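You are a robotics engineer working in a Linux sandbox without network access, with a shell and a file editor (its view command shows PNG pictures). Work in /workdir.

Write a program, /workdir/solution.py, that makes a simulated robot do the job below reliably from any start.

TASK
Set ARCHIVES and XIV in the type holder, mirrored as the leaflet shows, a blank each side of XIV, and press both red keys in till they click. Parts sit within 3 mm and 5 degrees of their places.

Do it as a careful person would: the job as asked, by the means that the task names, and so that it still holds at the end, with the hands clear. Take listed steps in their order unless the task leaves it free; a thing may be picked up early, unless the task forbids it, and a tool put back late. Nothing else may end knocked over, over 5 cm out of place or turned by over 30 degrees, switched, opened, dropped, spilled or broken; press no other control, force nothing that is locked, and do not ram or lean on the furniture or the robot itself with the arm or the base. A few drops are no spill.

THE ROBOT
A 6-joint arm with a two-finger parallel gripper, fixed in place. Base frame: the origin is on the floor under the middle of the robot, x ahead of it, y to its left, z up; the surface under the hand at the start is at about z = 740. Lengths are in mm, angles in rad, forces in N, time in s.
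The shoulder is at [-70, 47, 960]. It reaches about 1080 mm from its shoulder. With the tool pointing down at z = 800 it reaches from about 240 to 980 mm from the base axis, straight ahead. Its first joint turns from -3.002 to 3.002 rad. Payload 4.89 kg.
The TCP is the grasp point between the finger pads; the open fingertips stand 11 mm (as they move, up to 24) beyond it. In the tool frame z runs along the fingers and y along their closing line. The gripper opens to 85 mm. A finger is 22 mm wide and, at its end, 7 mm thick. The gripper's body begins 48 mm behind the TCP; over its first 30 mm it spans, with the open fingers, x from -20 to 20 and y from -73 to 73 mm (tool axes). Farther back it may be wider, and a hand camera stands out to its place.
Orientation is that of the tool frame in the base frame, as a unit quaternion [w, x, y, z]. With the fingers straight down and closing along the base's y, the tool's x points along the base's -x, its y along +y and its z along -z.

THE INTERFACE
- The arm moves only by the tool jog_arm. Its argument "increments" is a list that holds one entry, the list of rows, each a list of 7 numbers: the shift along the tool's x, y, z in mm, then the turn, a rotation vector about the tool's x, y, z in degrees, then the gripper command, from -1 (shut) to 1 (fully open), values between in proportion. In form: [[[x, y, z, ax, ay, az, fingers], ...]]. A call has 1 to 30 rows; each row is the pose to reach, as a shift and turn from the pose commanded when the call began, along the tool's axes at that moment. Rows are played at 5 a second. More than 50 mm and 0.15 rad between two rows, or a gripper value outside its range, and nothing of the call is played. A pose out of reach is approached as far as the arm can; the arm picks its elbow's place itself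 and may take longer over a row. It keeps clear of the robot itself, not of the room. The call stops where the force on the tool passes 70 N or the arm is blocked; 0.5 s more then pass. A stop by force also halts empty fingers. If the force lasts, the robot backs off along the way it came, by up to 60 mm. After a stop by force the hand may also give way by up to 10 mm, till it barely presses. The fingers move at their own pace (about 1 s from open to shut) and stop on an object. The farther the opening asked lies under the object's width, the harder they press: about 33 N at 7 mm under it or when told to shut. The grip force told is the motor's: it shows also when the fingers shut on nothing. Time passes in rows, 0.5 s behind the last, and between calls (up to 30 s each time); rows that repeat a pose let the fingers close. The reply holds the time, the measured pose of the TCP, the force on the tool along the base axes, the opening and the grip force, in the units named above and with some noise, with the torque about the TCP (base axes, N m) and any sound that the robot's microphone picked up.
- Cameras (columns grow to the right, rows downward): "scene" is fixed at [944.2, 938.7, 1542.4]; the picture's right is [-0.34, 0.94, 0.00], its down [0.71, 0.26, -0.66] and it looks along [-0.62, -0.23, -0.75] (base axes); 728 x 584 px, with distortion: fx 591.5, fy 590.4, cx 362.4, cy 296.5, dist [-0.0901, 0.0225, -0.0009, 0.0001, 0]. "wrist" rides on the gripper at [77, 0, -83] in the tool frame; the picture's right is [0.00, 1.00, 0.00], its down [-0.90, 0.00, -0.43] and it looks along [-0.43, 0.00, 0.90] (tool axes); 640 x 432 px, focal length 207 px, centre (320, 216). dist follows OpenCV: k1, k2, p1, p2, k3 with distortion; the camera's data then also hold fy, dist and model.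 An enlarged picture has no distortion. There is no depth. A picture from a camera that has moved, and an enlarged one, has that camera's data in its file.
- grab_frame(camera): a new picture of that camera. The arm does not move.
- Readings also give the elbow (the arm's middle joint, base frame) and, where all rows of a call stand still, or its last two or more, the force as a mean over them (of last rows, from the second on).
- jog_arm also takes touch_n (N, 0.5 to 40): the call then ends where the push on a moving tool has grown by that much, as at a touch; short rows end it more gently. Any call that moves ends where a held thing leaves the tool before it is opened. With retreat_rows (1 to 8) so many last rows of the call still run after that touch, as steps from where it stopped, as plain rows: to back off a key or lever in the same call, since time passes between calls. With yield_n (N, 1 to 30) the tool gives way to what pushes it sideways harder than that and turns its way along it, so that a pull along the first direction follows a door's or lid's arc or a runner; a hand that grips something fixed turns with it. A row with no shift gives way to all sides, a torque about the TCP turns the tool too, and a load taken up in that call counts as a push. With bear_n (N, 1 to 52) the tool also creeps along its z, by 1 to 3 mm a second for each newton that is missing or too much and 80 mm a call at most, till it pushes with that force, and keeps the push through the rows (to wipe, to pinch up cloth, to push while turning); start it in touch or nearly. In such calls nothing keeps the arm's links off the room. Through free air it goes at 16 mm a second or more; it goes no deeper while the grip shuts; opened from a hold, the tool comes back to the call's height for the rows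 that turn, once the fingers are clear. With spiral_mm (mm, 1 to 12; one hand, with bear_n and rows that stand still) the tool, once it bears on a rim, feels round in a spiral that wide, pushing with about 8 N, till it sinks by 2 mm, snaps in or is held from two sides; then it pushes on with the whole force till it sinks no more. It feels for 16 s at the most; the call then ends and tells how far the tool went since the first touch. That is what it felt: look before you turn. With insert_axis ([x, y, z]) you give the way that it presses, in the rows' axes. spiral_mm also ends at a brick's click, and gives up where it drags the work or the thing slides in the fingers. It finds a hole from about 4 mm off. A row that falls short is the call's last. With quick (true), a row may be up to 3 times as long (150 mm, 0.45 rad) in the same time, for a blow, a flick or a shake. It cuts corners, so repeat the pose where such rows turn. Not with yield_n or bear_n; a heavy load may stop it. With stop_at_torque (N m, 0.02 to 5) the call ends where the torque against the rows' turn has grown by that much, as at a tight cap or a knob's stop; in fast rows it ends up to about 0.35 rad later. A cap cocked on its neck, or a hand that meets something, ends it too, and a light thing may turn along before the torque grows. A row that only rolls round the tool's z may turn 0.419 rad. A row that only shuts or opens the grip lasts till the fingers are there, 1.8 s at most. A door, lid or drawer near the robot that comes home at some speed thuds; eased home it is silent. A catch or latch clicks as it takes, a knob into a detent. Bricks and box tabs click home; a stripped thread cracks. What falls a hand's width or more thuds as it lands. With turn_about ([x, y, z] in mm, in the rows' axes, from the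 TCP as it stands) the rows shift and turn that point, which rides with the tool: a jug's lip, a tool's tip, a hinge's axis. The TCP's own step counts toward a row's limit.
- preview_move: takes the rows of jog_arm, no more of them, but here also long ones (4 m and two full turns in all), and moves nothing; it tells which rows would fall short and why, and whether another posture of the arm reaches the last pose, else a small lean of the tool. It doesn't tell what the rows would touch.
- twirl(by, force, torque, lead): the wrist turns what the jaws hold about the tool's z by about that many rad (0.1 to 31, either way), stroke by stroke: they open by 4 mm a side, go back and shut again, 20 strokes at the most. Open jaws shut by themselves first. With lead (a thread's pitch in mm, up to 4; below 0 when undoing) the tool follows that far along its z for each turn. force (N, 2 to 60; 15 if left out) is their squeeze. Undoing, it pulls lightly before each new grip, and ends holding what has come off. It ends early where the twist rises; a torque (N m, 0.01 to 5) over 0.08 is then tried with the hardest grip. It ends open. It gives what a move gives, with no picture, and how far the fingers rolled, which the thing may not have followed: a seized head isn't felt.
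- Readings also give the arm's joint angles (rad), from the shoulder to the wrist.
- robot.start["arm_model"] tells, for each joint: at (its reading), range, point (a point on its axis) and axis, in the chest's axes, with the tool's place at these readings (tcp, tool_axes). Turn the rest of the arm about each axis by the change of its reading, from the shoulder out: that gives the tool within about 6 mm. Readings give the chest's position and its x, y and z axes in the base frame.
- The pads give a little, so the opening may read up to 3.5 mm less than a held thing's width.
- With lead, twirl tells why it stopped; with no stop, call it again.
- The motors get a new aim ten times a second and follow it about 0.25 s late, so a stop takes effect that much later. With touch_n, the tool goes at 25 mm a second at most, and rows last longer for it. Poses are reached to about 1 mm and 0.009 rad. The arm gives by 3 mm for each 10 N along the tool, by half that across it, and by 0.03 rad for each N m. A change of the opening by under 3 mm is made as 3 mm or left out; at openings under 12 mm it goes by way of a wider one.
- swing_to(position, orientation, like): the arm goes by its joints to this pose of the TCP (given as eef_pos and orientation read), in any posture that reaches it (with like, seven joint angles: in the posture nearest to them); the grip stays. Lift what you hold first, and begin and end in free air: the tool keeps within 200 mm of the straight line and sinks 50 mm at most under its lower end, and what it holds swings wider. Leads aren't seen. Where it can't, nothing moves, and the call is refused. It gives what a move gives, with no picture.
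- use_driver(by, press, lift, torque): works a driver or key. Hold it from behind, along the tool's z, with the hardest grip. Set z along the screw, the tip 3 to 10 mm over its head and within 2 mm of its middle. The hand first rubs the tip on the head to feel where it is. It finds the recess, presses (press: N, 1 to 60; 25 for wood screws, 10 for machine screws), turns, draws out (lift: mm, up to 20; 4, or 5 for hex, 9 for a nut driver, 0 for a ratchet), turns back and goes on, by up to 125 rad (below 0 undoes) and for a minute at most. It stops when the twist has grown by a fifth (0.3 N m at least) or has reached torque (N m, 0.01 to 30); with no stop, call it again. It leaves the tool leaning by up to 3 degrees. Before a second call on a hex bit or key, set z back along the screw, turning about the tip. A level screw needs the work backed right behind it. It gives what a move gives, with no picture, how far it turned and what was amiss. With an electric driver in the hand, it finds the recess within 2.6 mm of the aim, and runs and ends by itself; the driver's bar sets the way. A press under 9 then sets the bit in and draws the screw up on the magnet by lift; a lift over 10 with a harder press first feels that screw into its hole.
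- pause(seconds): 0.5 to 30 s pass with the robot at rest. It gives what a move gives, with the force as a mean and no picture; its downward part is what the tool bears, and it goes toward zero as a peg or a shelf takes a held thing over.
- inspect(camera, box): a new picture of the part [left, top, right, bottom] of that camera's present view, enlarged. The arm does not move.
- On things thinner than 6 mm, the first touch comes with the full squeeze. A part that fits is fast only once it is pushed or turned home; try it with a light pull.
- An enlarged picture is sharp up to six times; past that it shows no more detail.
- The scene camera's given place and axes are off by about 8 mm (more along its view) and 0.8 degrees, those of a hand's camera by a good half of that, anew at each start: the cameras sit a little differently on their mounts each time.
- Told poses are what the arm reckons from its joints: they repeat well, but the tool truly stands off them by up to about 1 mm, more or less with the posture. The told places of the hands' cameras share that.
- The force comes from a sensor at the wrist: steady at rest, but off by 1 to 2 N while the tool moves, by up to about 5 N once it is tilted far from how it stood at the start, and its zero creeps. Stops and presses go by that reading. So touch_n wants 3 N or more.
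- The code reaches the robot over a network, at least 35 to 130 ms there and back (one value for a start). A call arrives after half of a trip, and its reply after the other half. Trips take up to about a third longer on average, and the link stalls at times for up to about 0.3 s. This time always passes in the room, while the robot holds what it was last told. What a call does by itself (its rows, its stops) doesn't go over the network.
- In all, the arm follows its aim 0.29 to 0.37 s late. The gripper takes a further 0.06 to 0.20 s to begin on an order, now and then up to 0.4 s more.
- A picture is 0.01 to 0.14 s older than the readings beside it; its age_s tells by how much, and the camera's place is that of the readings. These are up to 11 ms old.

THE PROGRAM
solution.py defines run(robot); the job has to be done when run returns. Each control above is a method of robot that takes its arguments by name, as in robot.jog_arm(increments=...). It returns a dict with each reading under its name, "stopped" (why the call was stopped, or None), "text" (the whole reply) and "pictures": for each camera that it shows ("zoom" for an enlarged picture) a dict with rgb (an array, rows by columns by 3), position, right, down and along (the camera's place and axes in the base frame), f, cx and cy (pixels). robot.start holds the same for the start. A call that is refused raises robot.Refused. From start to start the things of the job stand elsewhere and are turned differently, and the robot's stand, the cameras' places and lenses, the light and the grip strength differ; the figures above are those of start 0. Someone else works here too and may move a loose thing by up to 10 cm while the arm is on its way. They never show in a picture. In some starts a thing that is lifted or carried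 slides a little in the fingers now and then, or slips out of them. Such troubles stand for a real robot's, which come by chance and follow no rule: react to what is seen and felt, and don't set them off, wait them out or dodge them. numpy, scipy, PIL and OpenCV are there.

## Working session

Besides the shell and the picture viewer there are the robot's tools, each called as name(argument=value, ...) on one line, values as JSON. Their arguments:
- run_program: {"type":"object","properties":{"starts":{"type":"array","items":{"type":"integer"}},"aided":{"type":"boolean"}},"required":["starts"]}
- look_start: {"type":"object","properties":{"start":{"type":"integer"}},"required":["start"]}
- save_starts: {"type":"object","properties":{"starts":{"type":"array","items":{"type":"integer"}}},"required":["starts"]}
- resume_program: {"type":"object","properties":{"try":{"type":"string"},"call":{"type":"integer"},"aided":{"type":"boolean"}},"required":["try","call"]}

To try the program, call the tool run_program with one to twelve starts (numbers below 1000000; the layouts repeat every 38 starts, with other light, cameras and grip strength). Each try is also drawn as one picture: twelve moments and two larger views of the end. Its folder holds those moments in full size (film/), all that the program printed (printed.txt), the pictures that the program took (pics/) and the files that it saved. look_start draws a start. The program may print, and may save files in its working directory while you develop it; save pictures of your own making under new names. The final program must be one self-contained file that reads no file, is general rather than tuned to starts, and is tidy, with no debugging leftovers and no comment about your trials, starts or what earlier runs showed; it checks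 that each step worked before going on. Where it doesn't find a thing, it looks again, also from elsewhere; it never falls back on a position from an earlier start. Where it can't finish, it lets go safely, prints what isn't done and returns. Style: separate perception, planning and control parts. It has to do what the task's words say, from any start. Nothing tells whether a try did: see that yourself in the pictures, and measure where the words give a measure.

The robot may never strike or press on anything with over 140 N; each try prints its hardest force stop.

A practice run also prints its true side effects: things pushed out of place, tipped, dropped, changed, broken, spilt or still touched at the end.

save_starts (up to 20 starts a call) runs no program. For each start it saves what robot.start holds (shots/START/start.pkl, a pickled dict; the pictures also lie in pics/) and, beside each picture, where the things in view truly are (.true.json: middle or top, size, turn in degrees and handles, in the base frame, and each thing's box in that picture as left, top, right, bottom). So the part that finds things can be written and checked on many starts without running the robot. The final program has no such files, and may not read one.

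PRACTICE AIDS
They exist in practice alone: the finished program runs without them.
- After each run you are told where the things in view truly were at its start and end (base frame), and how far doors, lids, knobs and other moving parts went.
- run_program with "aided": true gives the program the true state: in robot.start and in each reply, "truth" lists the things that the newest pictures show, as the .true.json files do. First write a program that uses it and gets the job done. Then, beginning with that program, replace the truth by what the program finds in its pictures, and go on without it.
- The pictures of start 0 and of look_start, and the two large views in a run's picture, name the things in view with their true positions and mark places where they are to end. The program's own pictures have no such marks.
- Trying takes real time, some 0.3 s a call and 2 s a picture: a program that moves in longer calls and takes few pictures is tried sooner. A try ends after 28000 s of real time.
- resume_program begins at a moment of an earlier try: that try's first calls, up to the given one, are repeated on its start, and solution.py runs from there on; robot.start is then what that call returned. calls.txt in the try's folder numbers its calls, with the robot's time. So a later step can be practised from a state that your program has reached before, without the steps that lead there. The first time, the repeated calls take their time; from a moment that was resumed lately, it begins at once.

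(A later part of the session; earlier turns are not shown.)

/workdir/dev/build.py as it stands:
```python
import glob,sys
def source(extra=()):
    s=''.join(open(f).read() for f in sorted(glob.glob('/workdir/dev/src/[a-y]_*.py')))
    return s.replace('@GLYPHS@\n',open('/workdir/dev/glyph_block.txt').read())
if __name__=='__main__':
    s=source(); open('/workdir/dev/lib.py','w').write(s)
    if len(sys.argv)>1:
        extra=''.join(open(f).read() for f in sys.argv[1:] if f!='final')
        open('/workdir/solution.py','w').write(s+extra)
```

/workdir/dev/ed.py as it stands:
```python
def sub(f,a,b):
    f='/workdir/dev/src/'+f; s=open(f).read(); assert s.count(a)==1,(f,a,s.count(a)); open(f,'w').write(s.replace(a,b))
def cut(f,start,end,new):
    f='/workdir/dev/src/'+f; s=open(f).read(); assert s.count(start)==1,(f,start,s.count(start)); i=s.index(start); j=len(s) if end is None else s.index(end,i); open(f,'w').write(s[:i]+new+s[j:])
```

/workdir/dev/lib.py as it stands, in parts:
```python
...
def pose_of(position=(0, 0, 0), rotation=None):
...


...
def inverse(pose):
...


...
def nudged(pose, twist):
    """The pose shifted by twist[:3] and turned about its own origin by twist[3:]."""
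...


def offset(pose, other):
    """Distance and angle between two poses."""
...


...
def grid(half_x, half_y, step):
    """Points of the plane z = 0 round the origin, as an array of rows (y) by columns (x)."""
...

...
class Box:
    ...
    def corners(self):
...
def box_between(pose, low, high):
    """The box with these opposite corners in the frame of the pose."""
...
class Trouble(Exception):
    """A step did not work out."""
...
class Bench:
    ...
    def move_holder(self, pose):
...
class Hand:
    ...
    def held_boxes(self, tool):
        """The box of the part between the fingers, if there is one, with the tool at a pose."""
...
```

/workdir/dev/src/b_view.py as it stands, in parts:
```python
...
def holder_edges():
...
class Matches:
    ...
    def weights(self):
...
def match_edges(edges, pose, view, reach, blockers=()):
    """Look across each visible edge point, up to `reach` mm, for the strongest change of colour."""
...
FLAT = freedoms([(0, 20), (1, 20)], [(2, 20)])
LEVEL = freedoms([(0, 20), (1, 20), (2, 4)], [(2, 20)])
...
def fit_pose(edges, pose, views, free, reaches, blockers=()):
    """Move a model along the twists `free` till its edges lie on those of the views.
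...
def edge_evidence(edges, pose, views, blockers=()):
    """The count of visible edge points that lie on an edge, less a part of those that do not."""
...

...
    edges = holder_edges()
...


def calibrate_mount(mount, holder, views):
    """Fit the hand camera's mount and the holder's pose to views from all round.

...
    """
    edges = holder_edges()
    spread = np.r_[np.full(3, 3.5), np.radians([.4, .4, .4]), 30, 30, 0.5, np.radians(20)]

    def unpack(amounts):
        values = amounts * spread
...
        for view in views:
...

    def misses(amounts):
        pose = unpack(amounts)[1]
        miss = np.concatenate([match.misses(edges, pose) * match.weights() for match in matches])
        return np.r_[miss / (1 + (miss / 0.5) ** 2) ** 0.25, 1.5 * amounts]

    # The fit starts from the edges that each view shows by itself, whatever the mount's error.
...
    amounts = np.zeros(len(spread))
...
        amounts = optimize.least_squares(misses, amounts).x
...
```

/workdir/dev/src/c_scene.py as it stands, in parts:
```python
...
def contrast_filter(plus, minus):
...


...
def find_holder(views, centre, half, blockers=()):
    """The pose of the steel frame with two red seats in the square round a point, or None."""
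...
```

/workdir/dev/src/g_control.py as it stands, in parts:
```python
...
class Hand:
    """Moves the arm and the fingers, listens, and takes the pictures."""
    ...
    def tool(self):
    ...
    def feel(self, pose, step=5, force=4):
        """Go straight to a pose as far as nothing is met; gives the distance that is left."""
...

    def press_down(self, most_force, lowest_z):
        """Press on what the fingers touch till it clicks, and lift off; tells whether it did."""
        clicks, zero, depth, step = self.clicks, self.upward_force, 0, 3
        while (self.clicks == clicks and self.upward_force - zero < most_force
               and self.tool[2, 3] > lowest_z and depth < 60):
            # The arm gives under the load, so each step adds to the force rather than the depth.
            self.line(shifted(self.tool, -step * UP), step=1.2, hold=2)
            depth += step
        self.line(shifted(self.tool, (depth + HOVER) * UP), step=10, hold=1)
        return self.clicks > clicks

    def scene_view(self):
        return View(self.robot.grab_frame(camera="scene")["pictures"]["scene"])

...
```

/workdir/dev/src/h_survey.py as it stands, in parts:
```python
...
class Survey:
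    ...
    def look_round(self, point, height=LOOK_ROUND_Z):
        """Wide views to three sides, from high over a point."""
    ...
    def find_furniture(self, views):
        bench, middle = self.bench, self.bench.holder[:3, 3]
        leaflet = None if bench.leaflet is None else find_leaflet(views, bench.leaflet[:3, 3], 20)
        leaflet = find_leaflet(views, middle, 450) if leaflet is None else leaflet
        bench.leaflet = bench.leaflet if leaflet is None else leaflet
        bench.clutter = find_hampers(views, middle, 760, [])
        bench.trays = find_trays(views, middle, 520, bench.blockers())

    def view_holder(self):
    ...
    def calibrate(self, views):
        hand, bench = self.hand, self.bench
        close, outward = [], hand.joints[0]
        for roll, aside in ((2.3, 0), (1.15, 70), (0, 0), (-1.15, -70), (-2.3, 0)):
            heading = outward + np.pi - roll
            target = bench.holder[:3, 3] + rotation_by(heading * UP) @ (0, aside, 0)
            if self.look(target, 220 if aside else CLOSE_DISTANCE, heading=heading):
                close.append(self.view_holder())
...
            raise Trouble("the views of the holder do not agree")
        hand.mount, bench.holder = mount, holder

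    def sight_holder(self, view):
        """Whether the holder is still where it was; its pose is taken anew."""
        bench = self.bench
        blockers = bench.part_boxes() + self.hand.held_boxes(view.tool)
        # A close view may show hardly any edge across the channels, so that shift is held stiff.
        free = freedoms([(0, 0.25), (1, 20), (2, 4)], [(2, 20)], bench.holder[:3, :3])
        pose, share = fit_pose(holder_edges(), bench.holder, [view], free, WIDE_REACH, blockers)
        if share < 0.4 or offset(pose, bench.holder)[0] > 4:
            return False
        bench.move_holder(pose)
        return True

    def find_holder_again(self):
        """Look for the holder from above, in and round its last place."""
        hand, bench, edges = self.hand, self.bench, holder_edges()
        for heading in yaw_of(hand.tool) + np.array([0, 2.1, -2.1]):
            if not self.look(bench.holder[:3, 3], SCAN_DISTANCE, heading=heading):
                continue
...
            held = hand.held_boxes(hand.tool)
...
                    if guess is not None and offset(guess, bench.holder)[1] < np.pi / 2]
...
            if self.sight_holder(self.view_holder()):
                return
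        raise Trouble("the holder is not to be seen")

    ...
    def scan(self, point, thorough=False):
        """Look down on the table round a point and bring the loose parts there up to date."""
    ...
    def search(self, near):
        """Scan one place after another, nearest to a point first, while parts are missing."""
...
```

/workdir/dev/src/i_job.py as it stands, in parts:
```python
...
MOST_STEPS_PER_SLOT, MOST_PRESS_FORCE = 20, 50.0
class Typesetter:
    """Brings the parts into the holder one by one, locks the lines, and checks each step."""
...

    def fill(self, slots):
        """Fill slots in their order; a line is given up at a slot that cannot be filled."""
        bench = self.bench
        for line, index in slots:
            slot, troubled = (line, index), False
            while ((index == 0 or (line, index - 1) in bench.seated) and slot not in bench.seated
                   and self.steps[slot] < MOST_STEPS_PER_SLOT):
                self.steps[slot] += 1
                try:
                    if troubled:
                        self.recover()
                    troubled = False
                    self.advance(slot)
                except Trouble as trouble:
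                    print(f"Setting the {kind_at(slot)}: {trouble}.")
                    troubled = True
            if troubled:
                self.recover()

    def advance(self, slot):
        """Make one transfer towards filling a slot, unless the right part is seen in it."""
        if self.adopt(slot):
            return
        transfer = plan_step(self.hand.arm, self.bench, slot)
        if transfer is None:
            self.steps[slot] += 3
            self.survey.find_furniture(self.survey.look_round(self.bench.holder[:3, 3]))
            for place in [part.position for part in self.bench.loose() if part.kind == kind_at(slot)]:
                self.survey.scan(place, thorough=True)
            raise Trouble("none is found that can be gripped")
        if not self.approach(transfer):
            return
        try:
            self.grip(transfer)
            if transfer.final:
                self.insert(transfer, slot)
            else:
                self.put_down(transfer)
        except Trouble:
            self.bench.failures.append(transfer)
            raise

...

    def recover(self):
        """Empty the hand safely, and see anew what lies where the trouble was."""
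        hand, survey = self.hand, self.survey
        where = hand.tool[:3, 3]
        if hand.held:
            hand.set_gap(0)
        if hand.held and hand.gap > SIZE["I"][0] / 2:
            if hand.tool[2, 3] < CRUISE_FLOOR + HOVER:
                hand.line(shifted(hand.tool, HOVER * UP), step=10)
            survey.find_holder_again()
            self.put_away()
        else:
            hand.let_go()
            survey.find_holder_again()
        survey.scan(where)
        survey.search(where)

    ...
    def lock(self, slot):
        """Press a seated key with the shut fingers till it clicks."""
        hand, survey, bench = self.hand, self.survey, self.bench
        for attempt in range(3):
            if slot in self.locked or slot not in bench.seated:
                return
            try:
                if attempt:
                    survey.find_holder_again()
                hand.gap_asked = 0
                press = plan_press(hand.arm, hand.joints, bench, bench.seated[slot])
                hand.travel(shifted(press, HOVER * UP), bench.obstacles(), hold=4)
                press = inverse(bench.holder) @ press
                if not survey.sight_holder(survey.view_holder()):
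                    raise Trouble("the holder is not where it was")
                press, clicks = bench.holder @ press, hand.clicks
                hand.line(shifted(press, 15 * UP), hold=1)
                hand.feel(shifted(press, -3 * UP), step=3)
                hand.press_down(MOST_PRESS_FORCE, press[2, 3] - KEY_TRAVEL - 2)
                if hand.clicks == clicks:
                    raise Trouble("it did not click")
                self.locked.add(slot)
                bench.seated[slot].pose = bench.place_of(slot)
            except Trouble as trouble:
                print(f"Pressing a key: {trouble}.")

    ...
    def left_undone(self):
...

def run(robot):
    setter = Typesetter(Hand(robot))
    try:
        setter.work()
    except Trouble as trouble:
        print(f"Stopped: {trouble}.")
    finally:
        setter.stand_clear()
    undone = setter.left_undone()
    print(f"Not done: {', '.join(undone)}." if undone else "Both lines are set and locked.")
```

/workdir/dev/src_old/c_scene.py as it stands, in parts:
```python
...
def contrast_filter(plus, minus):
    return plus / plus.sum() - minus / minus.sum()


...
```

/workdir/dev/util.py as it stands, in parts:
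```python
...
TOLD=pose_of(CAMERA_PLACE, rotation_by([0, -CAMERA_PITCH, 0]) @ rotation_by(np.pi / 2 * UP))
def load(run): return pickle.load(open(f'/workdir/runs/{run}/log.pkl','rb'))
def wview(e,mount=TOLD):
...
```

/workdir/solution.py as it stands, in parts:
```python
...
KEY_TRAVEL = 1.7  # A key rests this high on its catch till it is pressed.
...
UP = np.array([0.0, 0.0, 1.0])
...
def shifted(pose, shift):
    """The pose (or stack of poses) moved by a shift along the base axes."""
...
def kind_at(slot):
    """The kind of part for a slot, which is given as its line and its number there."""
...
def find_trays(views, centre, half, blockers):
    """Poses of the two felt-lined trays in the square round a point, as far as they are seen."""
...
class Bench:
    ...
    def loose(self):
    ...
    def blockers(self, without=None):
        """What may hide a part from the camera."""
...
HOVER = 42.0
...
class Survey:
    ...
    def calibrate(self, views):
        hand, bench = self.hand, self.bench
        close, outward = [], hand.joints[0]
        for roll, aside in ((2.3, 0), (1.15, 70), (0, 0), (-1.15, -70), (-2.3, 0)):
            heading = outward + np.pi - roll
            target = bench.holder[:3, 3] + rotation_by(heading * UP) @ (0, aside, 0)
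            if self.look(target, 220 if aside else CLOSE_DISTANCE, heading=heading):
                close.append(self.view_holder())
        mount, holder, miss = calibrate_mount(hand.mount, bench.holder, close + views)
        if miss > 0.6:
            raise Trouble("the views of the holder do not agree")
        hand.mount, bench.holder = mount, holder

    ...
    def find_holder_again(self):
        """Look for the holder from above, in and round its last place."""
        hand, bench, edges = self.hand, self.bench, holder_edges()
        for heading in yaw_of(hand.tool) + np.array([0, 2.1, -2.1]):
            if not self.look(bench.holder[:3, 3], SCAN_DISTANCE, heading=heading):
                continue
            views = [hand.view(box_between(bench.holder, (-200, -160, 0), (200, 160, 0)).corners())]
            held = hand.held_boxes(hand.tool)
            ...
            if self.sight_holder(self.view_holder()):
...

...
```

```bash
cd /workdir/dev; python3 - <<'E'
from ed import *
cut('b_view.py','def calibrate_mount',None,'''def fit_holder(guess, view, free, blockers=()):
    """The best fit of the holder within about 15 mm of a guess; its many lines give false ones."""
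    edges = holder_edges()
    fits = [fit_pose(edges, guess @ pose_of(shift), [view], free, (6, 4, 3, 2, 1.5), blockers)[0]
            for shift in grid(14, 14, 7).reshape(-1, 3)]
    return max(fits, key=lambda fit: edge_evidence(edges, fit, [view], blockers))


def calibrate_mount(mount, holder, views):
    """Fit the hand camera's mount and the holder's pose to views from all round.

    Gives both, and the share of the views that agree with them; the views get the new mount.
    """
    edges = holder_edges()
    spread = np.r_[np.full(3, 3.5), np.radians([.4, .4, .4]), 30, 30, 0.5, np.radians(20)]

    def unpack(amounts):
        values = amounts * spread
        new_mount = nudged(mount, values[:6])
        for view in views:
            view.camera = view.tool @ new_mount
        return new_mount, nudged(holder, np.r_[values[6:9], 0, 0, values[9]])

    def misses(amounts):
        pose = unpack(amounts)[1]
        miss = np.concatenate([match.misses(edges, pose) * match.weights() for match in matches])
        return np.r_[miss / (1 + (miss / 0.5) ** 2) ** 0.25, 1.5 * amounts]

    # The fit starts from the edges that each view shows by itself, whatever the mount's error.
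    matches = own = [match for view in views
                     if (match := match_edges(edges, fit_holder(holder, view, LEVEL), view, 2.0))]
    amounts = np.zeros(len(spread))
    for reach in (2.0, 1.5, 1.0, 1.0):
        if len(matches) < 3:
            return mount, holder, 0.0
        amounts = optimize.least_squares(misses, amounts).x
        new_mount, pose = unpack(amounts)
        matches = [match for view in views if (match := match_edges(edges, pose, view, reach))]
    return new_mount, pose, np.mean([np.mean(abs(match.misses(edges, pose)) < 1.5) > 0.7
                                     for match in own])
''')
sub('c_scene.py','return plus / plus.sum() - minus / minus.sum()','return plus / max(plus.sum(), 1) - minus / max(minus.sum(), 1)')
sub('h_survey.py','''        mount, holder, miss = calibrate_mount(hand.mount, bench.holder, close + views)
        if miss > 0.6:''','''        mount, holder, agreeing = calibrate_mount(hand.told_mount, bench.holder, close + views)
        if agreeing < 0.8:''')
cut('h_survey.py','            views = [hand.view(box_between(bench.holder, (-200','            if self.sight_holder(self.view_holder()):','''            view = hand.view(box_between(bench.holder, (-200, -160, 0), (200, 160, 0)).corners())
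            held = hand.held_boxes(hand.tool)
            guesses = [bench.holder, find_holder([view], bench.holder[:3, 3], 260, held)]
            fits = [fit_holder(guess, view, FLAT, held) for guess in guesses
                    if guess is not None and offset(guess, bench.holder)[1] < np.pi / 2]
            bench.move_holder(max(fits, key=lambda fit: edge_evidence(edges, fit, [view], held)))
''')
E
python3 build.py; cat > t_cal4.py <<'E'
from util import *
for c in pickle.load(open('cal.pkl','rb')):
    V=[wview(e) for e in c['L']]; H=c['L'][-1]['holder']; t=time.time()
    m,h,a=calibrate_mount(TOLD,H,V); d=inverse(TOLD)@m
    print(c['run'],a,'holder err',(h-c['true'])[:3,3],'mount',d[:3,3],np.degrees(Rotation.from_matrix(d[:3,:3]).as_rotvec()),'vs run %.2f'%offset(m,c['mount'])[0],'%.1fs'%(time.time()-t))
E
python3 t_cal4.py
```

```text
017_start0 1.0 holder err [-0.94  0.8  -0.2 ] mount [ 0.54 -0.85  0.2 ] [-0.06 -0.42  0.03] vs run 0.00 3.9s
017_start22 1.0 holder err [-0.02 -1.02 -0.24] mount [-4.55 -2.58  2.07] [ 0.09  0.33 -0.2 ] vs run 0.00 4.2s
018_start2 1.0 holder err [ 0.67  0.3  -0.56] mount [-1.32  1.19 -4.65] [-0.07  0.12  0.27] vs run 0.00 4.0s
018_start3 1.0 holder err [ 0.81 -0.15 -0.49] mount [ 2.12 -3.36 -4.85] [-0.05 -0.11 -0.02] vs run 0.00 4.0s
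018_start5 1.0 holder err [-0.57 -0.34 -0.33] mount [ 0.79  5.   -0.35] [ 0.01 -0.18  0.54] vs run 0.00 4.4s
018_start6 1.0 holder err [ 0.26  0.36 -0.24] mount [ 2.48 -2.23 -4.57] [ 0.13  0.19 -0.24] vs run 0.00 4.6s
018_start7 1.0 holder err [-0.41  0.42 -0.37] mount [ 4.56 -3.02 -1.27] [ 0.28 -0.14 -0.14] vs run 0.00 4.1s
018_start8 1.0 holder err [ 0.49  0.14 -0.07] mount [-4.92  0.91  1.53] [0.2  0.17 0.3 ] vs run 0.00 4.0s
019_start10 0.875 holder err [ 0.57  0.01 -0.24] mount [ 0.13  4.42 -6.36] [-0.11  0.11  0.46] vs run 0.00 4.1s
019_start12 1.0 holder err [ 0.1  -1.34 -0.  ] mount [-0.33 -0.46  0.01] [ 0.05  0.44 -0.43] vs run 0.00 4.5s
019_start13 1.0 holder err [-0.32 -0.29 -0.18] mount [-4.29 -0.65  0.34] [-0.23 -0.39  0.31] vs run 0.00 4.0s
019_start9 1.0 holder err [-0.53 -0.26 -0.53] mount [ 0.46  1.34 -9.65] [-0.12 -0.03 -0.21] vs run 0.00 4.4s
020_start0 1.0 holder err [-0.88  0.75 -0.24] mount [ 0.23 -0.52  0.29] [ 0.01 -0.44  0.2 ] vs run 0.00 4.4s
020_start14 1.0 holder err [-0.29 -0.21 -0.18] mount [0.88 2.15 7.35] [-0.49  0.14  0.15] vs run 0.00 4.1s
020_start15 1.0 holder err [ 0.21  0.31 -0.2 ] mount [-0.71 -2.08  8.14] [-0.49  0.11 -0.36] vs run 0.00 4.2s
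020_start16 1.0 holder err [0.13 0.48 0.04] mount [ 3.35 -5.29  2.46] [0.24 0.05 0.43] vs run 0.00 3.6s
020_start17 1.0 holder err [ 1.35 -0.48 -0.37] mount [0.82 3.18 2.19] [-0.39  0.34 -0.98] vs run 0.00 3.8s
020_start18 1.0 holder err [-0.53 -0.13 -0.21] mount [ 3.22 -0.84  2.6 ] [ 0.27  0.22 -0.14] vs run 0.00 3.7s
021_start1 1.0 holder err [ 1.11 -0.31 -0.02] mount [-0.93  2.05  3.69] [-0.17 -0.38  0.28] vs run 0.00 3.9s
021_start15 1.0 holder err [ 0.31  0.2  -0.07] mount [-0.65 -1.65  8.03] [-0.42  0.05 -0.19] vs run 0.00 4.2s
021_start20 1.0 holder err [ 0.45 -1.48 -0.48] mount [  0.52   3.7  -11.07] [-0.28  0.06 -0.09] vs run 0.00 4.2s
021_start21 1.0 holder err [ 0.16  0.11 -0.07] mount [-2.14  5.   11.41] [ 0.37  0.21 -0.01] vs run 0.00 3.9s
021_start23 1.0 holder err [ 0.1  -0.48 -0.32] mount [ 3.49  0.87 -2.72] [ 0.41 -0.09 -0.12] vs run 0.00 3.8s
021_start24 1.0 holder err [ 0.33 -0.29 -0.03] mount [-0.66 -8.79 -5.95] [-0.04 -0.11  0.07] vs run 12.73 4.0s
```

```bash
cd /workdir/dev; cat > t_cal5.py <<'E'
from util import *
rng=np.random.default_rng(1); out=[]
for c in pickle.load(open('cal.pkl','rb')):
    m0=calibrate_mount(TOLD,c['L'][-1]['holder'],[wview(e) for e in c['L']])[0]
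    for k in range(2):
        a=rng.uniform(0,6.3); M=nudged(m0,np.r_[13*np.cos(a),13*np.sin(a),rng.normal()*7,np.radians(rng.normal(size=3)*.5)])
        V=[wview(e,M) for e in c['L']]; H=find_holder(V[:3],c['true'][:3,3],400)
        if H is None: out.append((c['run'],None)); continue
        m,h,ag=calibrate_mount(M,H,V); out.append((c['run'][4:],round(offset(H,c['true'])[0]),float(ag),round(float(offset(m,m0)[0]),1)))
print([o for o in out if o[1] is None or o[2]<.9 or o[3]>.6],len(out))
E
python3 t_cal5.py
```

```text
[('start0', 15, 0.875, 0.2), ('start22', 17, 0.625, 0.0), ('start2', 18, 0.875, 0.1), ('start2', 7, 0.875, 0.1), ('start3', 17, 0.75, 0.2), ('start3', 15, 0.875, 0.2), ('start10', 17, 0.5, 0.4), ('start9', 18, 0.875, 0.2), ('start17', 7, 0.875, 0.1), ('start1', 18, 0.5, 13.1), ('start20', 11, 0.875, 0.0), ('start21', 16, 0.875, 0.2), ('start21', 13, 0.875, 0.2)] 48
```

```bash
cd /workdir/dev; python3 - <<'E'
from ed import *
cut('h_survey.py','        mount, holder, agreeing = calibrate_mount','    def sight_holder','''        mount, holder = hand.mount, bench.holder
        for _ in range(3):
            mount, holder, agreeing = calibrate_mount(mount, holder, close + views)
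            if agreeing > 0.8:
                hand.mount, bench.holder = mount, holder
                return
        raise Trouble("the views of the holder do not agree")

''')
E
python3 build.py x_trace.py; sed -i 's/m,h,ag=calibrate_mount(M,H,V); out/m,h,ag=calibrate_mount(M,H,V)\n        if ag<.8: m,h,ag=calibrate_mount(m,h,V); print("second",ag,offset(m,m0)[0])\n        out/' t_cal5.py; python3 t_cal5.py; python3 t_stats.py 021_start1 021_start20 021_start21 021_start23 | cut -c1-600; grep -m1 -B6 -A22 "key None" ../runs/021_start23/trace.txt | grep -v "pic \|err(" | cut -c1-170
```

```text
second 1.0 0.12994691704231934
second 1.0 0.15146412517852054
second 1.0 0.0952374149398833
second 1.0 0.07814049945770472
[('start0', 15, 0.875, 0.2), ('start2', 18, 0.875, 0.1), ('start2', 7, 0.875, 0.1), ('start3', 15, 0.875, 0.2), ('start9', 18, 0.875, 0.2), ('start17', 7, 0.875, 0.1), ('start20', 11, 0.875, 0.0), ('start21', 16, 0.875, 0.2), ('start21', 13, 0.875, 0.2)] 48
021_start1 inhand min 0.76 again [(0.78, 'C'), (0.8, 'C'), (0.81, 'H')] None 0 Fmax 14 ['snap@14', 'snap@9'] retries 0 ident key0.90 key0.99 blank0.91 blank0.94 slides []
021_start15 inhand min 0.5 again [(0.58, 'key'), (0.61, 'blank'), (0.63, 'key')] None 0 Fmax 12 ['snap@11', 'snap@10'] retries 0 ident key0.92 key0.83 blank0.50 blank0.48 blank0.50 blank0.77 blank0.74 slides []
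021_start20 inhand min 0.68 again [(0.76, 'V'), (0.77, 'C'), (0.81, 'C')] None 0 Fmax 10 ['snap@10', 'snap@10'] retries 0 ident key0.83 key0.96 blank0.85 blank0.88 slides [(77, [0.14, -0.44, -3.06], [-0.1, -0.0, -0.0]), (112, [-0.74, -0.0, -1.31], [-0.0, -1.0, -0.1]), (510, [0.12, 0.05, 1.44], [0.0, 1.7, -0.0])]
021_start21 inhand min 0.69 again [(0.81, 'key'), (0.82, 'S'), (0.83, 'R')] None 0 Fmax 12 ['snap@12', 'snap@12'] retries 0 ident key0.97 key0.97 blank0.98 blank0.96 slides []
021_start23 inhand min 0.69 again [(0.53, 'blank'), (0.73, 'I'), (0.77, 'X')] None 1 Fmax 16 ['snap@16', 'snap@11'] retries 0 ident key0.96 key0.88 blank0.90 blank0.93 key0.98 slides []
   proofread -> []
advance((0,8))
approach(T[key@[422.  479.5 752.5] yaw 130.5 up [-1.  0.  0.] sh 0.96 ev 59 w25.0 lean -35>55 to [825.  -9. 759.] final False sq True c11.0])
      #266 t=443 rows=22  pos=[521.8, 481.1, 825.3] F=[0.3, -0.8, 0.4] gap=31.6  
      #267 t=445 rows=6  pos=[397.2, 507.4, 807.7] F=[0.5, -0.5, -0.1] gap=31.6  
   find_again -> key None
!! approach: the part is not where it was
!! advance: the part is not where it was
Setting the key: the part is not where it was.
recover()
find_holder_again()
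      #269 t=448 rows=13  pos=[738.8, 296.3, 925.4] F=[-0.6, -0.4, 0.0] gap=31.6  
      #270 t=450 rows=1  pos=[738.3, 296.7, 925.5] F=[-0.4, -0.2, -0.2] gap=85.3  
   holder True d=[ 0.    0.03 -0.28] r=[ 0.   0.  -0.1] sh 0.82
scan([397.2 507.4 807.7])
      #273 t=454 rows=11  pos=[453.7, 476.0, 926.6] F=[0.2, -0.5, 0.3] gap=85.3  
   find_again -> key d=[ 0.   -0.06  0.58] r=[ 0.1  0.  -0. ] sh 0.93
examine([431.  402.9 760. ], (key))
      #278 t=457 rows=8  pos=[449.7, 410.9, 855.1] F=[-0.2, 0.3, 0.1] gap=85.3  
      #280 t=460 rows=11  pos=[497.0, 396.4, 831.0] F=[-0.3, 0.0, -0.3] gap=85.3  
```

run_program(starts=[24,42,48,50,51,47], aided=true)

```text
start 24: the program ran to its end; ended at 621 s after 358 calls; force stops 0; side effects: none; picture: runs/022_start24/film.png
truly, at the start (base frame, mm): type holder middle [733.0, 374.0, 749.0], turned -113.0 degrees; letter a type middle [741.0, 151.0, 757.0], turned -46.0 degrees; letter r type middle [841.0, 127.0, 757.0], turned 135.0 degrees; letter c type middle [764.0, 49.0, 757.0], turned 135.0 degrees; letter h type middle [847.0, 64.0, 757.0], turned 59.0 degrees; letter i type middle [803.0, 88.0, 757.0], turned 135.0 degrees; letter v type middle [384.0, 419.0, 757.0], turned -97.0 degrees; letter e type middle [740.0, 85.0, 757.0], turned -11.0 degrees; letter s type middle [809.0, 27.0, 757.0], turned -114.0 degrees; blank spacer middle [473.0, 395.0, 755.0], turned -52.0 degrees; letter x type middle [329.0, 480.0, 757.0], turned 135.0 degrees; letter i type middle [788.0, 115.0, 757.0], turned -59.0 degrees; letter v type middle [398.0, 469.0, 757.0], turned -59.0 degrees; blank spacer middle [418.0, 558.0, 755.0], turned 105.0 degrees; red locking key middle [457.0, 495.0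, 753.0], turned 149.0 degrees; red locking key middle [375.0, 502.0, 753.0], turned -83.0 degrees
truly, at the end (base frame, mm): type holder middle [733.0, 374.0, 749.0], turned -114.0 degrees; letter a type middle [724.0, 292.0, 760.0], turned -114.0 degrees; letter r type middle [734.0, 314.0, 760.0], turned -114.0 degrees; letter c type middle [743.0, 334.0, 760.0], turned -114.0 degrees; letter h type middle [752.0, 354.0, 760.0], turned -114.0 degrees; letter i type middle [708.0, 376.0, 760.0], turned -114.0 degrees; letter v type middle [766.0, 387.0, 760.0], turned -114.0 degrees; letter e type middle [774.0, 407.0, 760.0], turned -113.0 degrees; letter s type middle [781.0, 424.0, 760.0], turned -113.0 degrees; blank spacer middle [729.0, 427.0, 758.0], turned 66.0 degrees; letter x type middle [701.0, 359.0, 760.0], turned -113.0 degrees; letter i type middle [759.0, 371.0, 760.0], turned -114.0 degrees; letter v type middle [715.0, 392.0, 760.0], turned -114.0 degrees; blank spacer middle [686.0, 325.0, 758.0], turned -114.0 degrees; red locking key middle [744.0, 459.0, 762.0], turned -113.0 degrees; red locking key middle [789.0, 439.0, 762.0], turned -113.0 degrees
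Both lines are set and locked.
JUDGE A:0.7 R:0.3 C:0.3 H:0.7 I:1.0 V:1.1 E:1.2 S:1.1 blank:0.6 X:1.4 I:0.8 V:1.0 blank:1.1 key:-0.2 key:-0.3
END CPU 103 calls 358 pics 106 t 621.0 leant []

start 42: the program ran to its end; ended at 736 s after 424 calls; force stops 0; side effects: none; picture: runs/022_start42/film.png
truly, at the start (base frame, mm): type holder middle [343.0, 801.0, 749.0], turned 4.0 degrees; letter a type middle [680.0, 689.0, 757.0], turned -168.0 degrees; letter r type middle [594.0, 784.0, 757.0], turned -168.0 degrees; letter c type middle [617.0, 676.0, 757.0], turned -168.0 degrees; letter h type middle [643.0, 744.0, 757.0], turned -75.0 degrees; letter i type middle [724.0, 790.0, 752.0], turned -2.0 degrees; letter v type middle [10.0, 736.0, 757.0], turned 4.0 degrees; letter e type middle [528.0, 653.0, 757.0], turned 162.0 degrees; letter s type middle [511.0, 754.0, 757.0], turned 119.0 degrees; blank spacer middle [135.0, 785.0, 755.0], turned 180.0 degrees; letter x type middle [4.0, 675.0, 757.0], turned 180.0 degrees; letter i type middle [542.0, 716.0, 757.0], turned -168.0 degrees; letter v type middle [105.0, 683.0, 757.0], turned 165.0 degrees; blank spacer middle [35.0, 785.0, 755.0], turned 180.0 degrees; red locking key middle [137.0, 731.0, 753.0], turned 161.0 degrees; red locking key middle [173.0, 734.0, 753.0], turned -21.0 degrees
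truly, at the end (base frame, mm): type holder middle [343.0, 801.0, 749.0], turned 4.0 degrees; letter a type middle [419.0, 831.0, 760.0], turned 4.0 degrees; letter r type middle [396.0, 830.0, 760.0], turned 5.0 degrees; letter c type middle [374.0, 828.0, 760.0], turned 5.0 degrees; letter h type middle [351.0, 826.0, 760.0], turned 4.0 degrees; letter i type middle [724.0, 790.0, 752.0], turned -2.0 degrees; letter v type middle [315.0, 823.0, 760.0], turned 4.0 degrees; letter e type middle [293.0, 822.0, 760.0], turned 4.0 degrees; letter s type middle [275.0, 821.0, 760.0], turned 4.0 degrees; blank spacer middle [408.0, 781.0, 758.0], turned -176.0 degrees; letter x type middle [371.0, 778.0, 760.0], turned 4.0 degrees; letter i type middle [333.0, 825.0, 760.0], turned -176.0 degrees; letter v type middle [105.0, 683.0, 757.0], turned 165.0 degrees; blank spacer middle [35.0, 785.0, 755.0], turned 180.0 degrees; red locking key middle [137.0, 731.0, 753.0], turned 156.0 degrees; red locking key middle [259.0, 820.0, 762.0], turned 4.0 degrees
Setting the H: the part did not come up.
5x Setting the I: none is found that can be gripped.
Not done: I in line 2, V in line 2, blank in line 2, key in line 2, click of key 2.
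JUDGE A:0.1 R:0.7 C:0.6 H:-0.1 I:0.5 V:0.0 E:-0.4 S:-0.1 blank:0.2 X:1.0 I:BAD[-15.8  49.    0.5],0,0 V:BAD[-16.2  48.3   0.5],0,0 blank:BAD[111.4  -0.1   0.2],0,0 key:-0.5 key:BAD[-0.6 49.2  0. ],0,0
END CPU 117 calls 424 pics 161 t 736.1 leant []

start 48: the program ran to its end; ended at 707 s after 414 calls; force stops 0; side effects: none; picture: runs/022_start48/film.png
truly, at the start (base frame, mm): type holder middle [411.0, 759.0, 749.0], turned -14.0 degrees; letter a type middle [720.0, 625.0, 757.0], turned -180.0 degrees; letter r type middle [603.0, 737.0, 757.0], turned 84.0 degrees; letter c type middle [610.0, 688.0, 757.0], turned 24.0 degrees; letter h type middle [582.0, 618.0, 757.0], turned -11.0 degrees; letter i type middle [646.0, 695.0, 757.0], turned -5.0 degrees; letter v type middle [166.0, 624.0, 757.0], turned 179.0 degrees; letter e type middle [560.0, 692.0, 757.0], turned 174.0 degrees; letter s type middle [625.0, 618.0, 757.0], turned -135.0 degrees; blank spacer middle [225.0, 703.0, 755.0], turned 60.0 degrees; letter x type middle [79.0, 627.0, 757.0], turned -82.0 degrees; letter i type middle [704.0, 676.0, 757.0], turned 27.0 degrees; letter v type middle [137.0, 673.0, 757.0], turned -56.0 degrees; blank spacer middle [91.0, 735.0, 755.0], turned 179.0 degrees; red locking key middle [153.0, 726.0, 753.0], turned -67.0 degrees; red locking key middle [51.0, 667.0, 753.0], turned 100.0 degrees
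truly, at the end (base frame, mm): type holder middle [411.0, 759.0, 749.0], turned -14.0 degrees; letter a type middle [493.0, 764.0, 760.0], turned -14.0 degrees; letter r type middle [470.0, 770.0, 760.0], turned -14.0 degrees; letter c type middle [449.0, 775.0, 760.0], turned -14.0 degrees; letter h type middle [427.0, 780.0, 760.0], turned -14.0 degrees; letter i type middle [410.0, 785.0, 760.0], turned -14.0 degrees; letter v type middle [397.0, 737.0, 760.0], turned -14.0 degrees; letter e type middle [371.0, 794.0, 760.0], turned -13.0 degrees; letter s type middle [353.0, 798.0, 760.0], turned -13.0 degrees; blank spacer middle [468.0, 721.0, 758.0], turned -14.0 degrees; letter x type middle [431.0, 729.0, 760.0], turned -14.0 degrees; letter i type middle [414.0, 734.0, 760.0], turned 166.0 degrees; letter v type middle [392.0, 789.0, 760.0], turned -14.0 degrees; blank spacer middle [360.0, 746.0, 758.0], turned 166.0 degrees; red locking key middle [337.0, 802.0, 762.0], turned -14.0 degrees; red locking key middle [326.0, 755.0, 762.0], turned -14.0 degrees
Both lines are set and locked.
JUDGE A:0.5 R:0.4 C:0.8 H:0.6 I:1.5 V:0.7 E:0.8 S:0.6 blank:1.2 X:1.3 I:1.4 V:1.9 blank:1.6 key:-0.3 key:0.3
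END CPU 115 calls 414 pics 112 t 706.4 leant []

start 50: the program ran to its end; ended at 746 s after 397 calls; force stops 0; side effects: none; picture: runs/022_start50/film.png
truly, at the start (base frame, mm): type holder middle [761.0, 341.0, 749.0], turned -23.0 degrees; letter a type middle [880.0, 4.0, 757.0], turned 135.0 degrees; letter r type middle [853.0, 107.0, 757.0], turned 170.0 degrees; letter c type middle [834.0, 49.0, 757.0], turned 135.0 degrees; letter h type middle [919.0, 42.0, 757.0], turned 135.0 degrees; letter i type middle [901.0, 72.0, 757.0], turned 136.0 degrees; letter v type middle [564.0, 379.0, 757.0], turned -39.0 degrees; letter e type middle [788.0, 95.0, 757.0], turned 135.0 degrees; letter s type middle [866.0, 173.0, 757.0], turned 135.0 degrees; blank spacer middle [580.0, 460.0, 755.0], turned 135.0 degrees; letter x type middle [401.0, 485.0, 757.0], turned -152.0 degrees; letter i type middle [934.0, 121.0, 757.0], turned -158.0 degrees; letter v type middle [448.0, 436.0, 757.0], turned 135.0 degrees; blank spacer middle [509.0, 530.0, 755.0], turned 135.0 degrees; red locking key middle [500.0, 457.0, 753.0], turned 22.0 degrees; red locking key middle [457.0, 512.0, 753.0], turned 46.0 degrees
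truly, at the end (base frame, mm): type holder middle [761.0, 341.0, 749.0], turned -23.0 degrees; letter a type middle [842.0, 332.0, 760.0], turned -23.0 degrees; letter r type middle [821.0, 342.0, 760.0], turned -23.0 degrees; letter c type middle [801.0, 351.0, 760.0], turned -23.0 degrees; letter h type middle [780.0, 359.0, 760.0], turned -23.0 degrees; letter i type middle [759.0, 315.0, 760.0], turned 157.0 degrees; letter v type middle [747.0, 374.0, 760.0], turned -23.0 degrees; letter e type middle [727.0, 382.0, 760.0], turned -24.0 degrees; letter s type middle [711.0, 390.0, 760.0], turned -24.0 degrees; blank spacer middle [708.0, 338.0, 758.0], turned -23.0 degrees; letter x type middle [775.0, 308.0, 760.0], turned -23.0 degrees; letter i type middle [764.0, 367.0, 760.0], turned 157.0 degrees; letter v type middle [743.0, 323.0, 760.0], turned -23.0 degrees; blank spacer middle [810.0, 293.0, 758.0], turned -23.0 degrees; red locking key middle [695.0, 396.0, 762.0], turned -24.0 degrees; red locking key middle [676.0, 351.0, 762.0], turned -23.0 degrees
Setting the key: the part is not where it was.
Both lines are set and locked.
JUDGE A:0.2 R:0.7 C:0.7 H:0.7 I:1.4 V:0.6 E:0.7 S:1.1 blank:0.6 X:0.4 I:0.8 V:0.6 blank:0.3 key:-0.3 key:-0.3
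END CPU 137 calls 397 pics 115 t 746.3 leant []

start 51: the program ran to its end; ended at 934 s after 505 calls; force stops 0; side effects: none; picture: runs/022_start51/film.png
truly, at the start (base frame, mm): type holder middle [370.0, 749.0, 749.0], turned -72.0 degrees; letter a type middle [670.0, 575.0, 757.0], turned -180.0 degrees; letter r type middle [605.0, 685.0, 757.0], turned -180.0 degrees; letter c type middle [588.0, 579.0, 757.0], turned 177.0 degrees; letter h type middle [670.0, 630.0, 757.0], turned -180.0 degrees; letter i type middle [586.0, 648.0, 757.0], turned 100.0 degrees; letter v type middle [112.0, 627.0, 757.0], turned 61.0 degrees; letter e type middle [627.0, 584.0, 757.0], turned 79.0 degrees; letter s type middle [511.0, 680.0, 757.0], turned 6.0 degrees; blank spacer middle [160.0, 689.0, 755.0], turned -35.0 degrees; letter x type middle [59.0, 625.0, 757.0], turned 10.0 degrees; letter i type middle [503.0, 627.0, 757.0], turned 175.0 degrees; letter v type middle [62.0, 683.0, 757.0], turned -65.0 degrees; blank spacer middle [4.0, 649.0, 755.0], turned -81.0 degrees; red locking key middle [172.0, 620.0, 753.0], turned 9.0 degrees; red locking key middle [90.0, 564.0, 753.0], turned -148.0 degrees
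truly, at the end (base frame, mm): type holder middle [370.0, 749.0, 749.0], turned -72.0 degrees; letter a type middle [418.0, 682.0, 760.0], turned -72.0 degrees; letter r type middle [410.0, 704.0, 760.0], turned -72.0 degrees; letter c type middle [404.0, 725.0, 760.0], turned -72.0 degrees; letter h type middle [397.0, 746.0, 760.0], turned -72.0 degrees; letter i type middle [349.0, 734.0, 760.0], turned -72.0 degrees; letter v type middle [344.0, 751.0, 760.0], turned -72.0 degrees; letter e type middle [379.0, 801.0, 760.0], turned -72.0 degrees; letter s type middle [374.0, 818.0, 760.0], turned -72.0 degrees; blank spacer middle [332.0, 787.0, 758.0], turned 108.0 degrees; letter x type middle [355.0, 717.0, 760.0], turned -72.0 degrees; letter i type middle [391.0, 764.0, 760.0], turned -72.0 degrees; letter v type middle [386.0, 780.0, 760.0], turned -72.0 degrees; blank spacer middle [367.0, 681.0, 758.0], turned 108.0 degrees; red locking key middle [322.0, 820.0, 762.0], turned -72.0 degrees; red locking key middle [369.0, 835.0, 762.0], turned -72.0 degrees
Setting the blank: the part did not come up.
2x Setting the key: the arm was stopped on its way.
Setting the key: the part did not come up.
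Both lines are set and locked.
JUDGE A:0.7 R:1.0 C:1.1 H:1.4 I:1.0 V:1.9 E:1.4 S:1.9 blank:0.5 X:0.4 I:0.3 V:0.2 blank:0.0 key:-0.1 key:-0.5
END CPU 171 calls 505 pics 152 t 934.1 leant []

start 47: the program ran to its end; ended at 694 s after 379 calls; force stops 0; side effects: none; picture: runs/022_start47/film.png
truly, at the start (base frame, mm): type holder middle [784.0, 402.0, 749.0], turned 65.0 degrees; letter a type middle [845.0, 39.0, 757.0], turned 135.0 degrees; letter r type middle [877.0, 163.0, 757.0], turned 135.0 degrees; letter c type middle [799.0, 85.0, 757.0], turned 135.0 degrees; letter h type middle [878.0, 98.0, 757.0], turned 158.0 degrees; letter i type middle [838.0, 124.0, 757.0], turned 135.0 degrees; letter v type middle [450.0, 433.0, 757.0], turned 135.0 degrees; letter e type middle [778.0, 133.0, 757.0], turned -124.0 degrees; letter s type middle [773.0, 190.0, 757.0], turned 117.0 degrees; blank spacer middle [520.0, 514.0, 755.0], turned 40.0 degrees; letter x type middle [374.0, 510.0, 757.0], turned 135.0 degrees; letter i type middle [814.0, 155.0, 757.0], turned -168.0 degrees; letter v type middle [425.0, 469.0, 757.0], turned -29.0 degrees; blank spacer middle [474.0, 566.0, 755.0], turned 135.0 degrees; red locking key middle [538.0, 441.0, 753.0], turned 34.0 degrees; red locking key middle [423.0, 527.0, 753.0], turned -25.0 degrees
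truly, at the end (base frame, mm): type holder middle [784.0, 402.0, 749.0], turned 65.0 degrees; letter a type middle [794.0, 483.0, 760.0], turned 65.0 degrees; letter r type middle [785.0, 462.0, 760.0], turned 65.0 degrees; letter c type middle [775.0, 442.0, 760.0], turned 65.0 degrees; letter h type middle [766.0, 422.0, 760.0], turned 65.0 degrees; letter i type middle [809.0, 398.0, 760.0], turned -115.0 degrees; letter v type middle [802.0, 383.0, 760.0], turned 65.0 degrees; letter e type middle [742.0, 369.0, 760.0], turned 65.0 degrees; letter s type middle [734.0, 352.0, 760.0], turned 65.0 degrees; blank spacer middle [832.0, 450.0, 758.0], turned 65.0 degrees; letter x type middle [816.0, 415.0, 760.0], turned 65.0 degrees; letter i type middle [759.0, 405.0, 760.0], turned -115.0 degrees; letter v type middle [751.0, 389.0, 760.0], turned 65.0 degrees; blank spacer middle [786.0, 348.0, 758.0], turned 65.0 degrees; red locking key middle [772.0, 317.0, 762.0], turned -115.0 degrees; red locking key middle [727.0, 338.0, 762.0], turned 65.0 degrees
Setting the key: the part did not come up.
Both lines are set and locked.
JUDGE A:-0.2 R:0.7 C:0.2 H:0.7 I:1.0 V:0.7 E:0.4 S:-0.1 blank:0.5 X:-0.1 I:-0.6 V:0.6 blank:-0.2 key:-0.1 key:-0.3
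END CPU 119 calls 379 pics 114 t 693.8 leant []
```

```bash
cd /workdir/dev; python3 - <<'E'
from ed import *
sub('h_survey.py','''        bench.trays = find_trays(views, middle, 520, bench.blockers())
''','''        bench.trays = max(find_trays(views, middle, 520, bench.blockers()), bench.trays, key=len)

    def check_furniture(self):
        """Look round once more; if a tray has been moved, the loose parts have to be found anew."""
        bench, trays = self.bench, self.bench.trays
        self.find_furniture(self.look_round(bench.holder[:3, 3]))
        if any(all(offset(tray, old)[0] > 12 for old in trays) for tray in bench.trays):
            bench.parts = list(bench.seated.values())
''')
cut('i_job.py','    def fill(self, slots):','    def advance','''    def fill(self, slots):
        """Fill slots in their order; a line is given up at a slot that cannot be filled."""
        for line, index in slots:
            if index == 0 or (line, index - 1) in self.bench.seated:
                self.fill_slot((line, index))

    def fill_slot(self, slot):
        troubles, troubled = 0, False
        while slot not in self.bench.seated and self.steps[slot] < MOST_STEPS_PER_SLOT:
            self.steps[slot] += 1
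            try:
                if troubled:
                    self.recover(widely=troubles % 3 == 0)
                self.advance(slot)
                troubled = False
            except Trouble as trouble:
                print(f"Setting the {kind_at(slot)}: {trouble}.")
                troubles, troubled = troubles + 1, True
        if troubled:
            self.recover(widely=False)

''')
sub('i_job.py','''            self.steps[slot] += 3
            self.survey.find_furniture(self.survey.look_round(self.bench.holder[:3, 3]))
            for place in [part.position for part in self.bench.loose() if part.kind == kind_at(slot)]:
                self.survey.scan(place, thorough=True)
''','''            self.steps[slot] += 4
            for part in self.bench.loose():
                if part.kind == kind_at(slot):
                    self.survey.scan(part.position, thorough=True)
''')
sub('i_job.py','def recover(self):','def recover(self, widely):')
sub('i_job.py','''        survey.scan(where)
        survey.search(where)''','''        if widely:
            survey.check_furniture()
        survey.scan(where)
        survey.search(where)''')
sub('i_job.py','''                press, clicks = bench.holder @ press, hand.clicks
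                hand.line(shifted(press, 15 * UP), hold=1)
                hand.feel(shifted(press, -3 * UP), step=3)
                hand.press_down(MOST_PRESS_FORCE, press[2, 3] - KEY_TRAVEL - 2)
                if hand.clicks == clicks:
                    raise Trouble("it did not click")''','''                press = bench.holder @ press
                hand.line(shifted(press, 15 * UP), hold=1)
                if not hand.press_down(press, KEY_TRAVEL + 2, MOST_PRESS_FORCE):
                    raise Trouble("it did not click")''')
cut('g_control.py','    def press_down','    def scene_view','''    def press_down(self, touch, most_travel, most_force):
        """Press on what the fingers meet at a pose till it clicks; tells whether it did."""
        clicks = self.clicks
        self.feel(shifted(touch, -3 * UP), step=3)
        zero, depth, step = self.upward_force, 0, 3
        while (self.clicks == clicks and self.upward_force - zero < most_force
               and touch[2, 3] - self.tool[2, 3] < most_travel and depth < 60):
            # The arm gives under the load, so each step adds to the force rather than the depth.
            self.line(shifted(self.tool, -step * UP), step=1.2, hold=2)
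            depth += step
        self.line(shifted(self.tool, (depth + HOVER) * UP), step=10, hold=1)
        return self.clicks > clicks

''')
cut('i_job.py','def run(robot):',None,'''def run(robot):
    setter = Typesetter(Hand(robot))
    for stage in (setter.work, setter.stand_clear):
        try:
            stage()
        except Exception as error:  # Whatever ends the work, the hand is still emptied and lifted.
            print(f"Stopped: {error}.")
    undone = setter.left_undone()
    print(f"Not done: {', '.join(undone)}." if undone else "Both lines are set and locked.")
''')
E
python3 build.py final; awk 'length>100{print FILENAME":"FNR": "$0}' src/*.py; python3 -m pyflakes ../solution.py 2>&1 | head; python3 - <<'E'
import re
s=open('/workdir/solution.py').read()
names=set(re.findall(r'^\s*def (\w+)',s,re.M))|set(re.findall(r'\b([A-Z][A-Z_]{2,})\b',s))
print([n for n in names if len(re.findall(r'\b'+n+r'\b',s))<2])
E
```

```text
src/b_view.py:221:                     + [np.r_[0, 0, 0, axes[:, axis] * np.radians(spread)] for axis, spread in turns])
src/c_scene.py:25:     """Level cells round a point, their warmth (1 on wood) and tint, and whether a view shows them."""
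src/c_scene.py:108:     wide = cv2.GaussianBlur(view.light * free, (0, 0), 14) / (cv2.GaussianBlur(free, (0, 0), 14) + 1e-3)
src/c_scene.py:127:             return -agreement(np.array([(*values[:2], TABLE_Z)]), values[2] / 200, *pattern, maps)[0]
src/c_scene.py:131:             initial_simplex=start + np.vstack([np.zeros(3), step * np.eye(3)]), xatol=0.3, fatol=0.01))
src/d_parts.py:43:         glyph_pattern(letter, grid(17, 17, 1) @ rotation_by(yaw * UP), 0.7) for letter, yaw in names)))
src/d_parts.py:62:     return Part(kind, pose, share, edge_evidence(part_edges(kind), pose, views, blockers) / len(views))
src/d_parts.py:129:             patches[index] = (strength + fitted("blank", pose, [view], WIDE_REACH).share - 0.6, point)
src/d_parts.py:145:             box = Box(shifted(pose, (pose[2, 3] - floor) * UP), box.half * (abs(face[2]) < 0.5) + 0.1)
src/d_parts.py:154:             best_score, best = response.max(), shifted(pose, step * np.array([column - 10, row - 10, 0]))
src/d_parts.py:220:     """The best fit of a blank that lies or leans with its lowest corner at some support's height."""
src/d_parts.py:244:         view.sample(material_map(view, material_of(part.kind)), points)[view.shows(points, blockers)]
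src/d_parts.py:276:         start = nudged(pose, np.r_[across * axes[:, 0] - down * UP, np.radians(turned) * axes[:, 1]])
src/e_arm.py:124:     return spheres[..., :3] @ poses[:, :3, :3].swapaxes(1, 2) + poses[:, None, :3, 3], spheres[..., 3]
src/e_arm.py:167:         wrist = elbow + self.FOREARM * (np.sin(shoulder + bend) * out + np.cos(shoulder + bend) * UP)
src/f_grasp.py:104:     """The cost of working at each tool pose and of coming to it; infinite where there is no room."""
src/f_grasp.py:155:     """One pick and put: the tool in the part's frame, the width gripped, and where the part goes."""
src/f_grasp.py:169:         return (self.width if self.square else SIZE[self.part.kind].min()) - 3 < gap < self.width + 2
src/h_survey.py:211:         """Put a fitted part on the bench if it is credible; the holder's own lines can mimic one."""
src/i_job.py:163:         hand.travel(shifted(transfer.target @ transfer.grasp, HOVER * UP), bench.obstacles(), hold=2)
python3.13: No module named pyflakes
['INTER_LINEAR', 'ARCHIVES', 'CHAIN_APPROX_SIMPLE', 'XIV', 'MORPH_CLOSE', 'TCP', 'RETR_EXTERNAL', 'HEAD']
```

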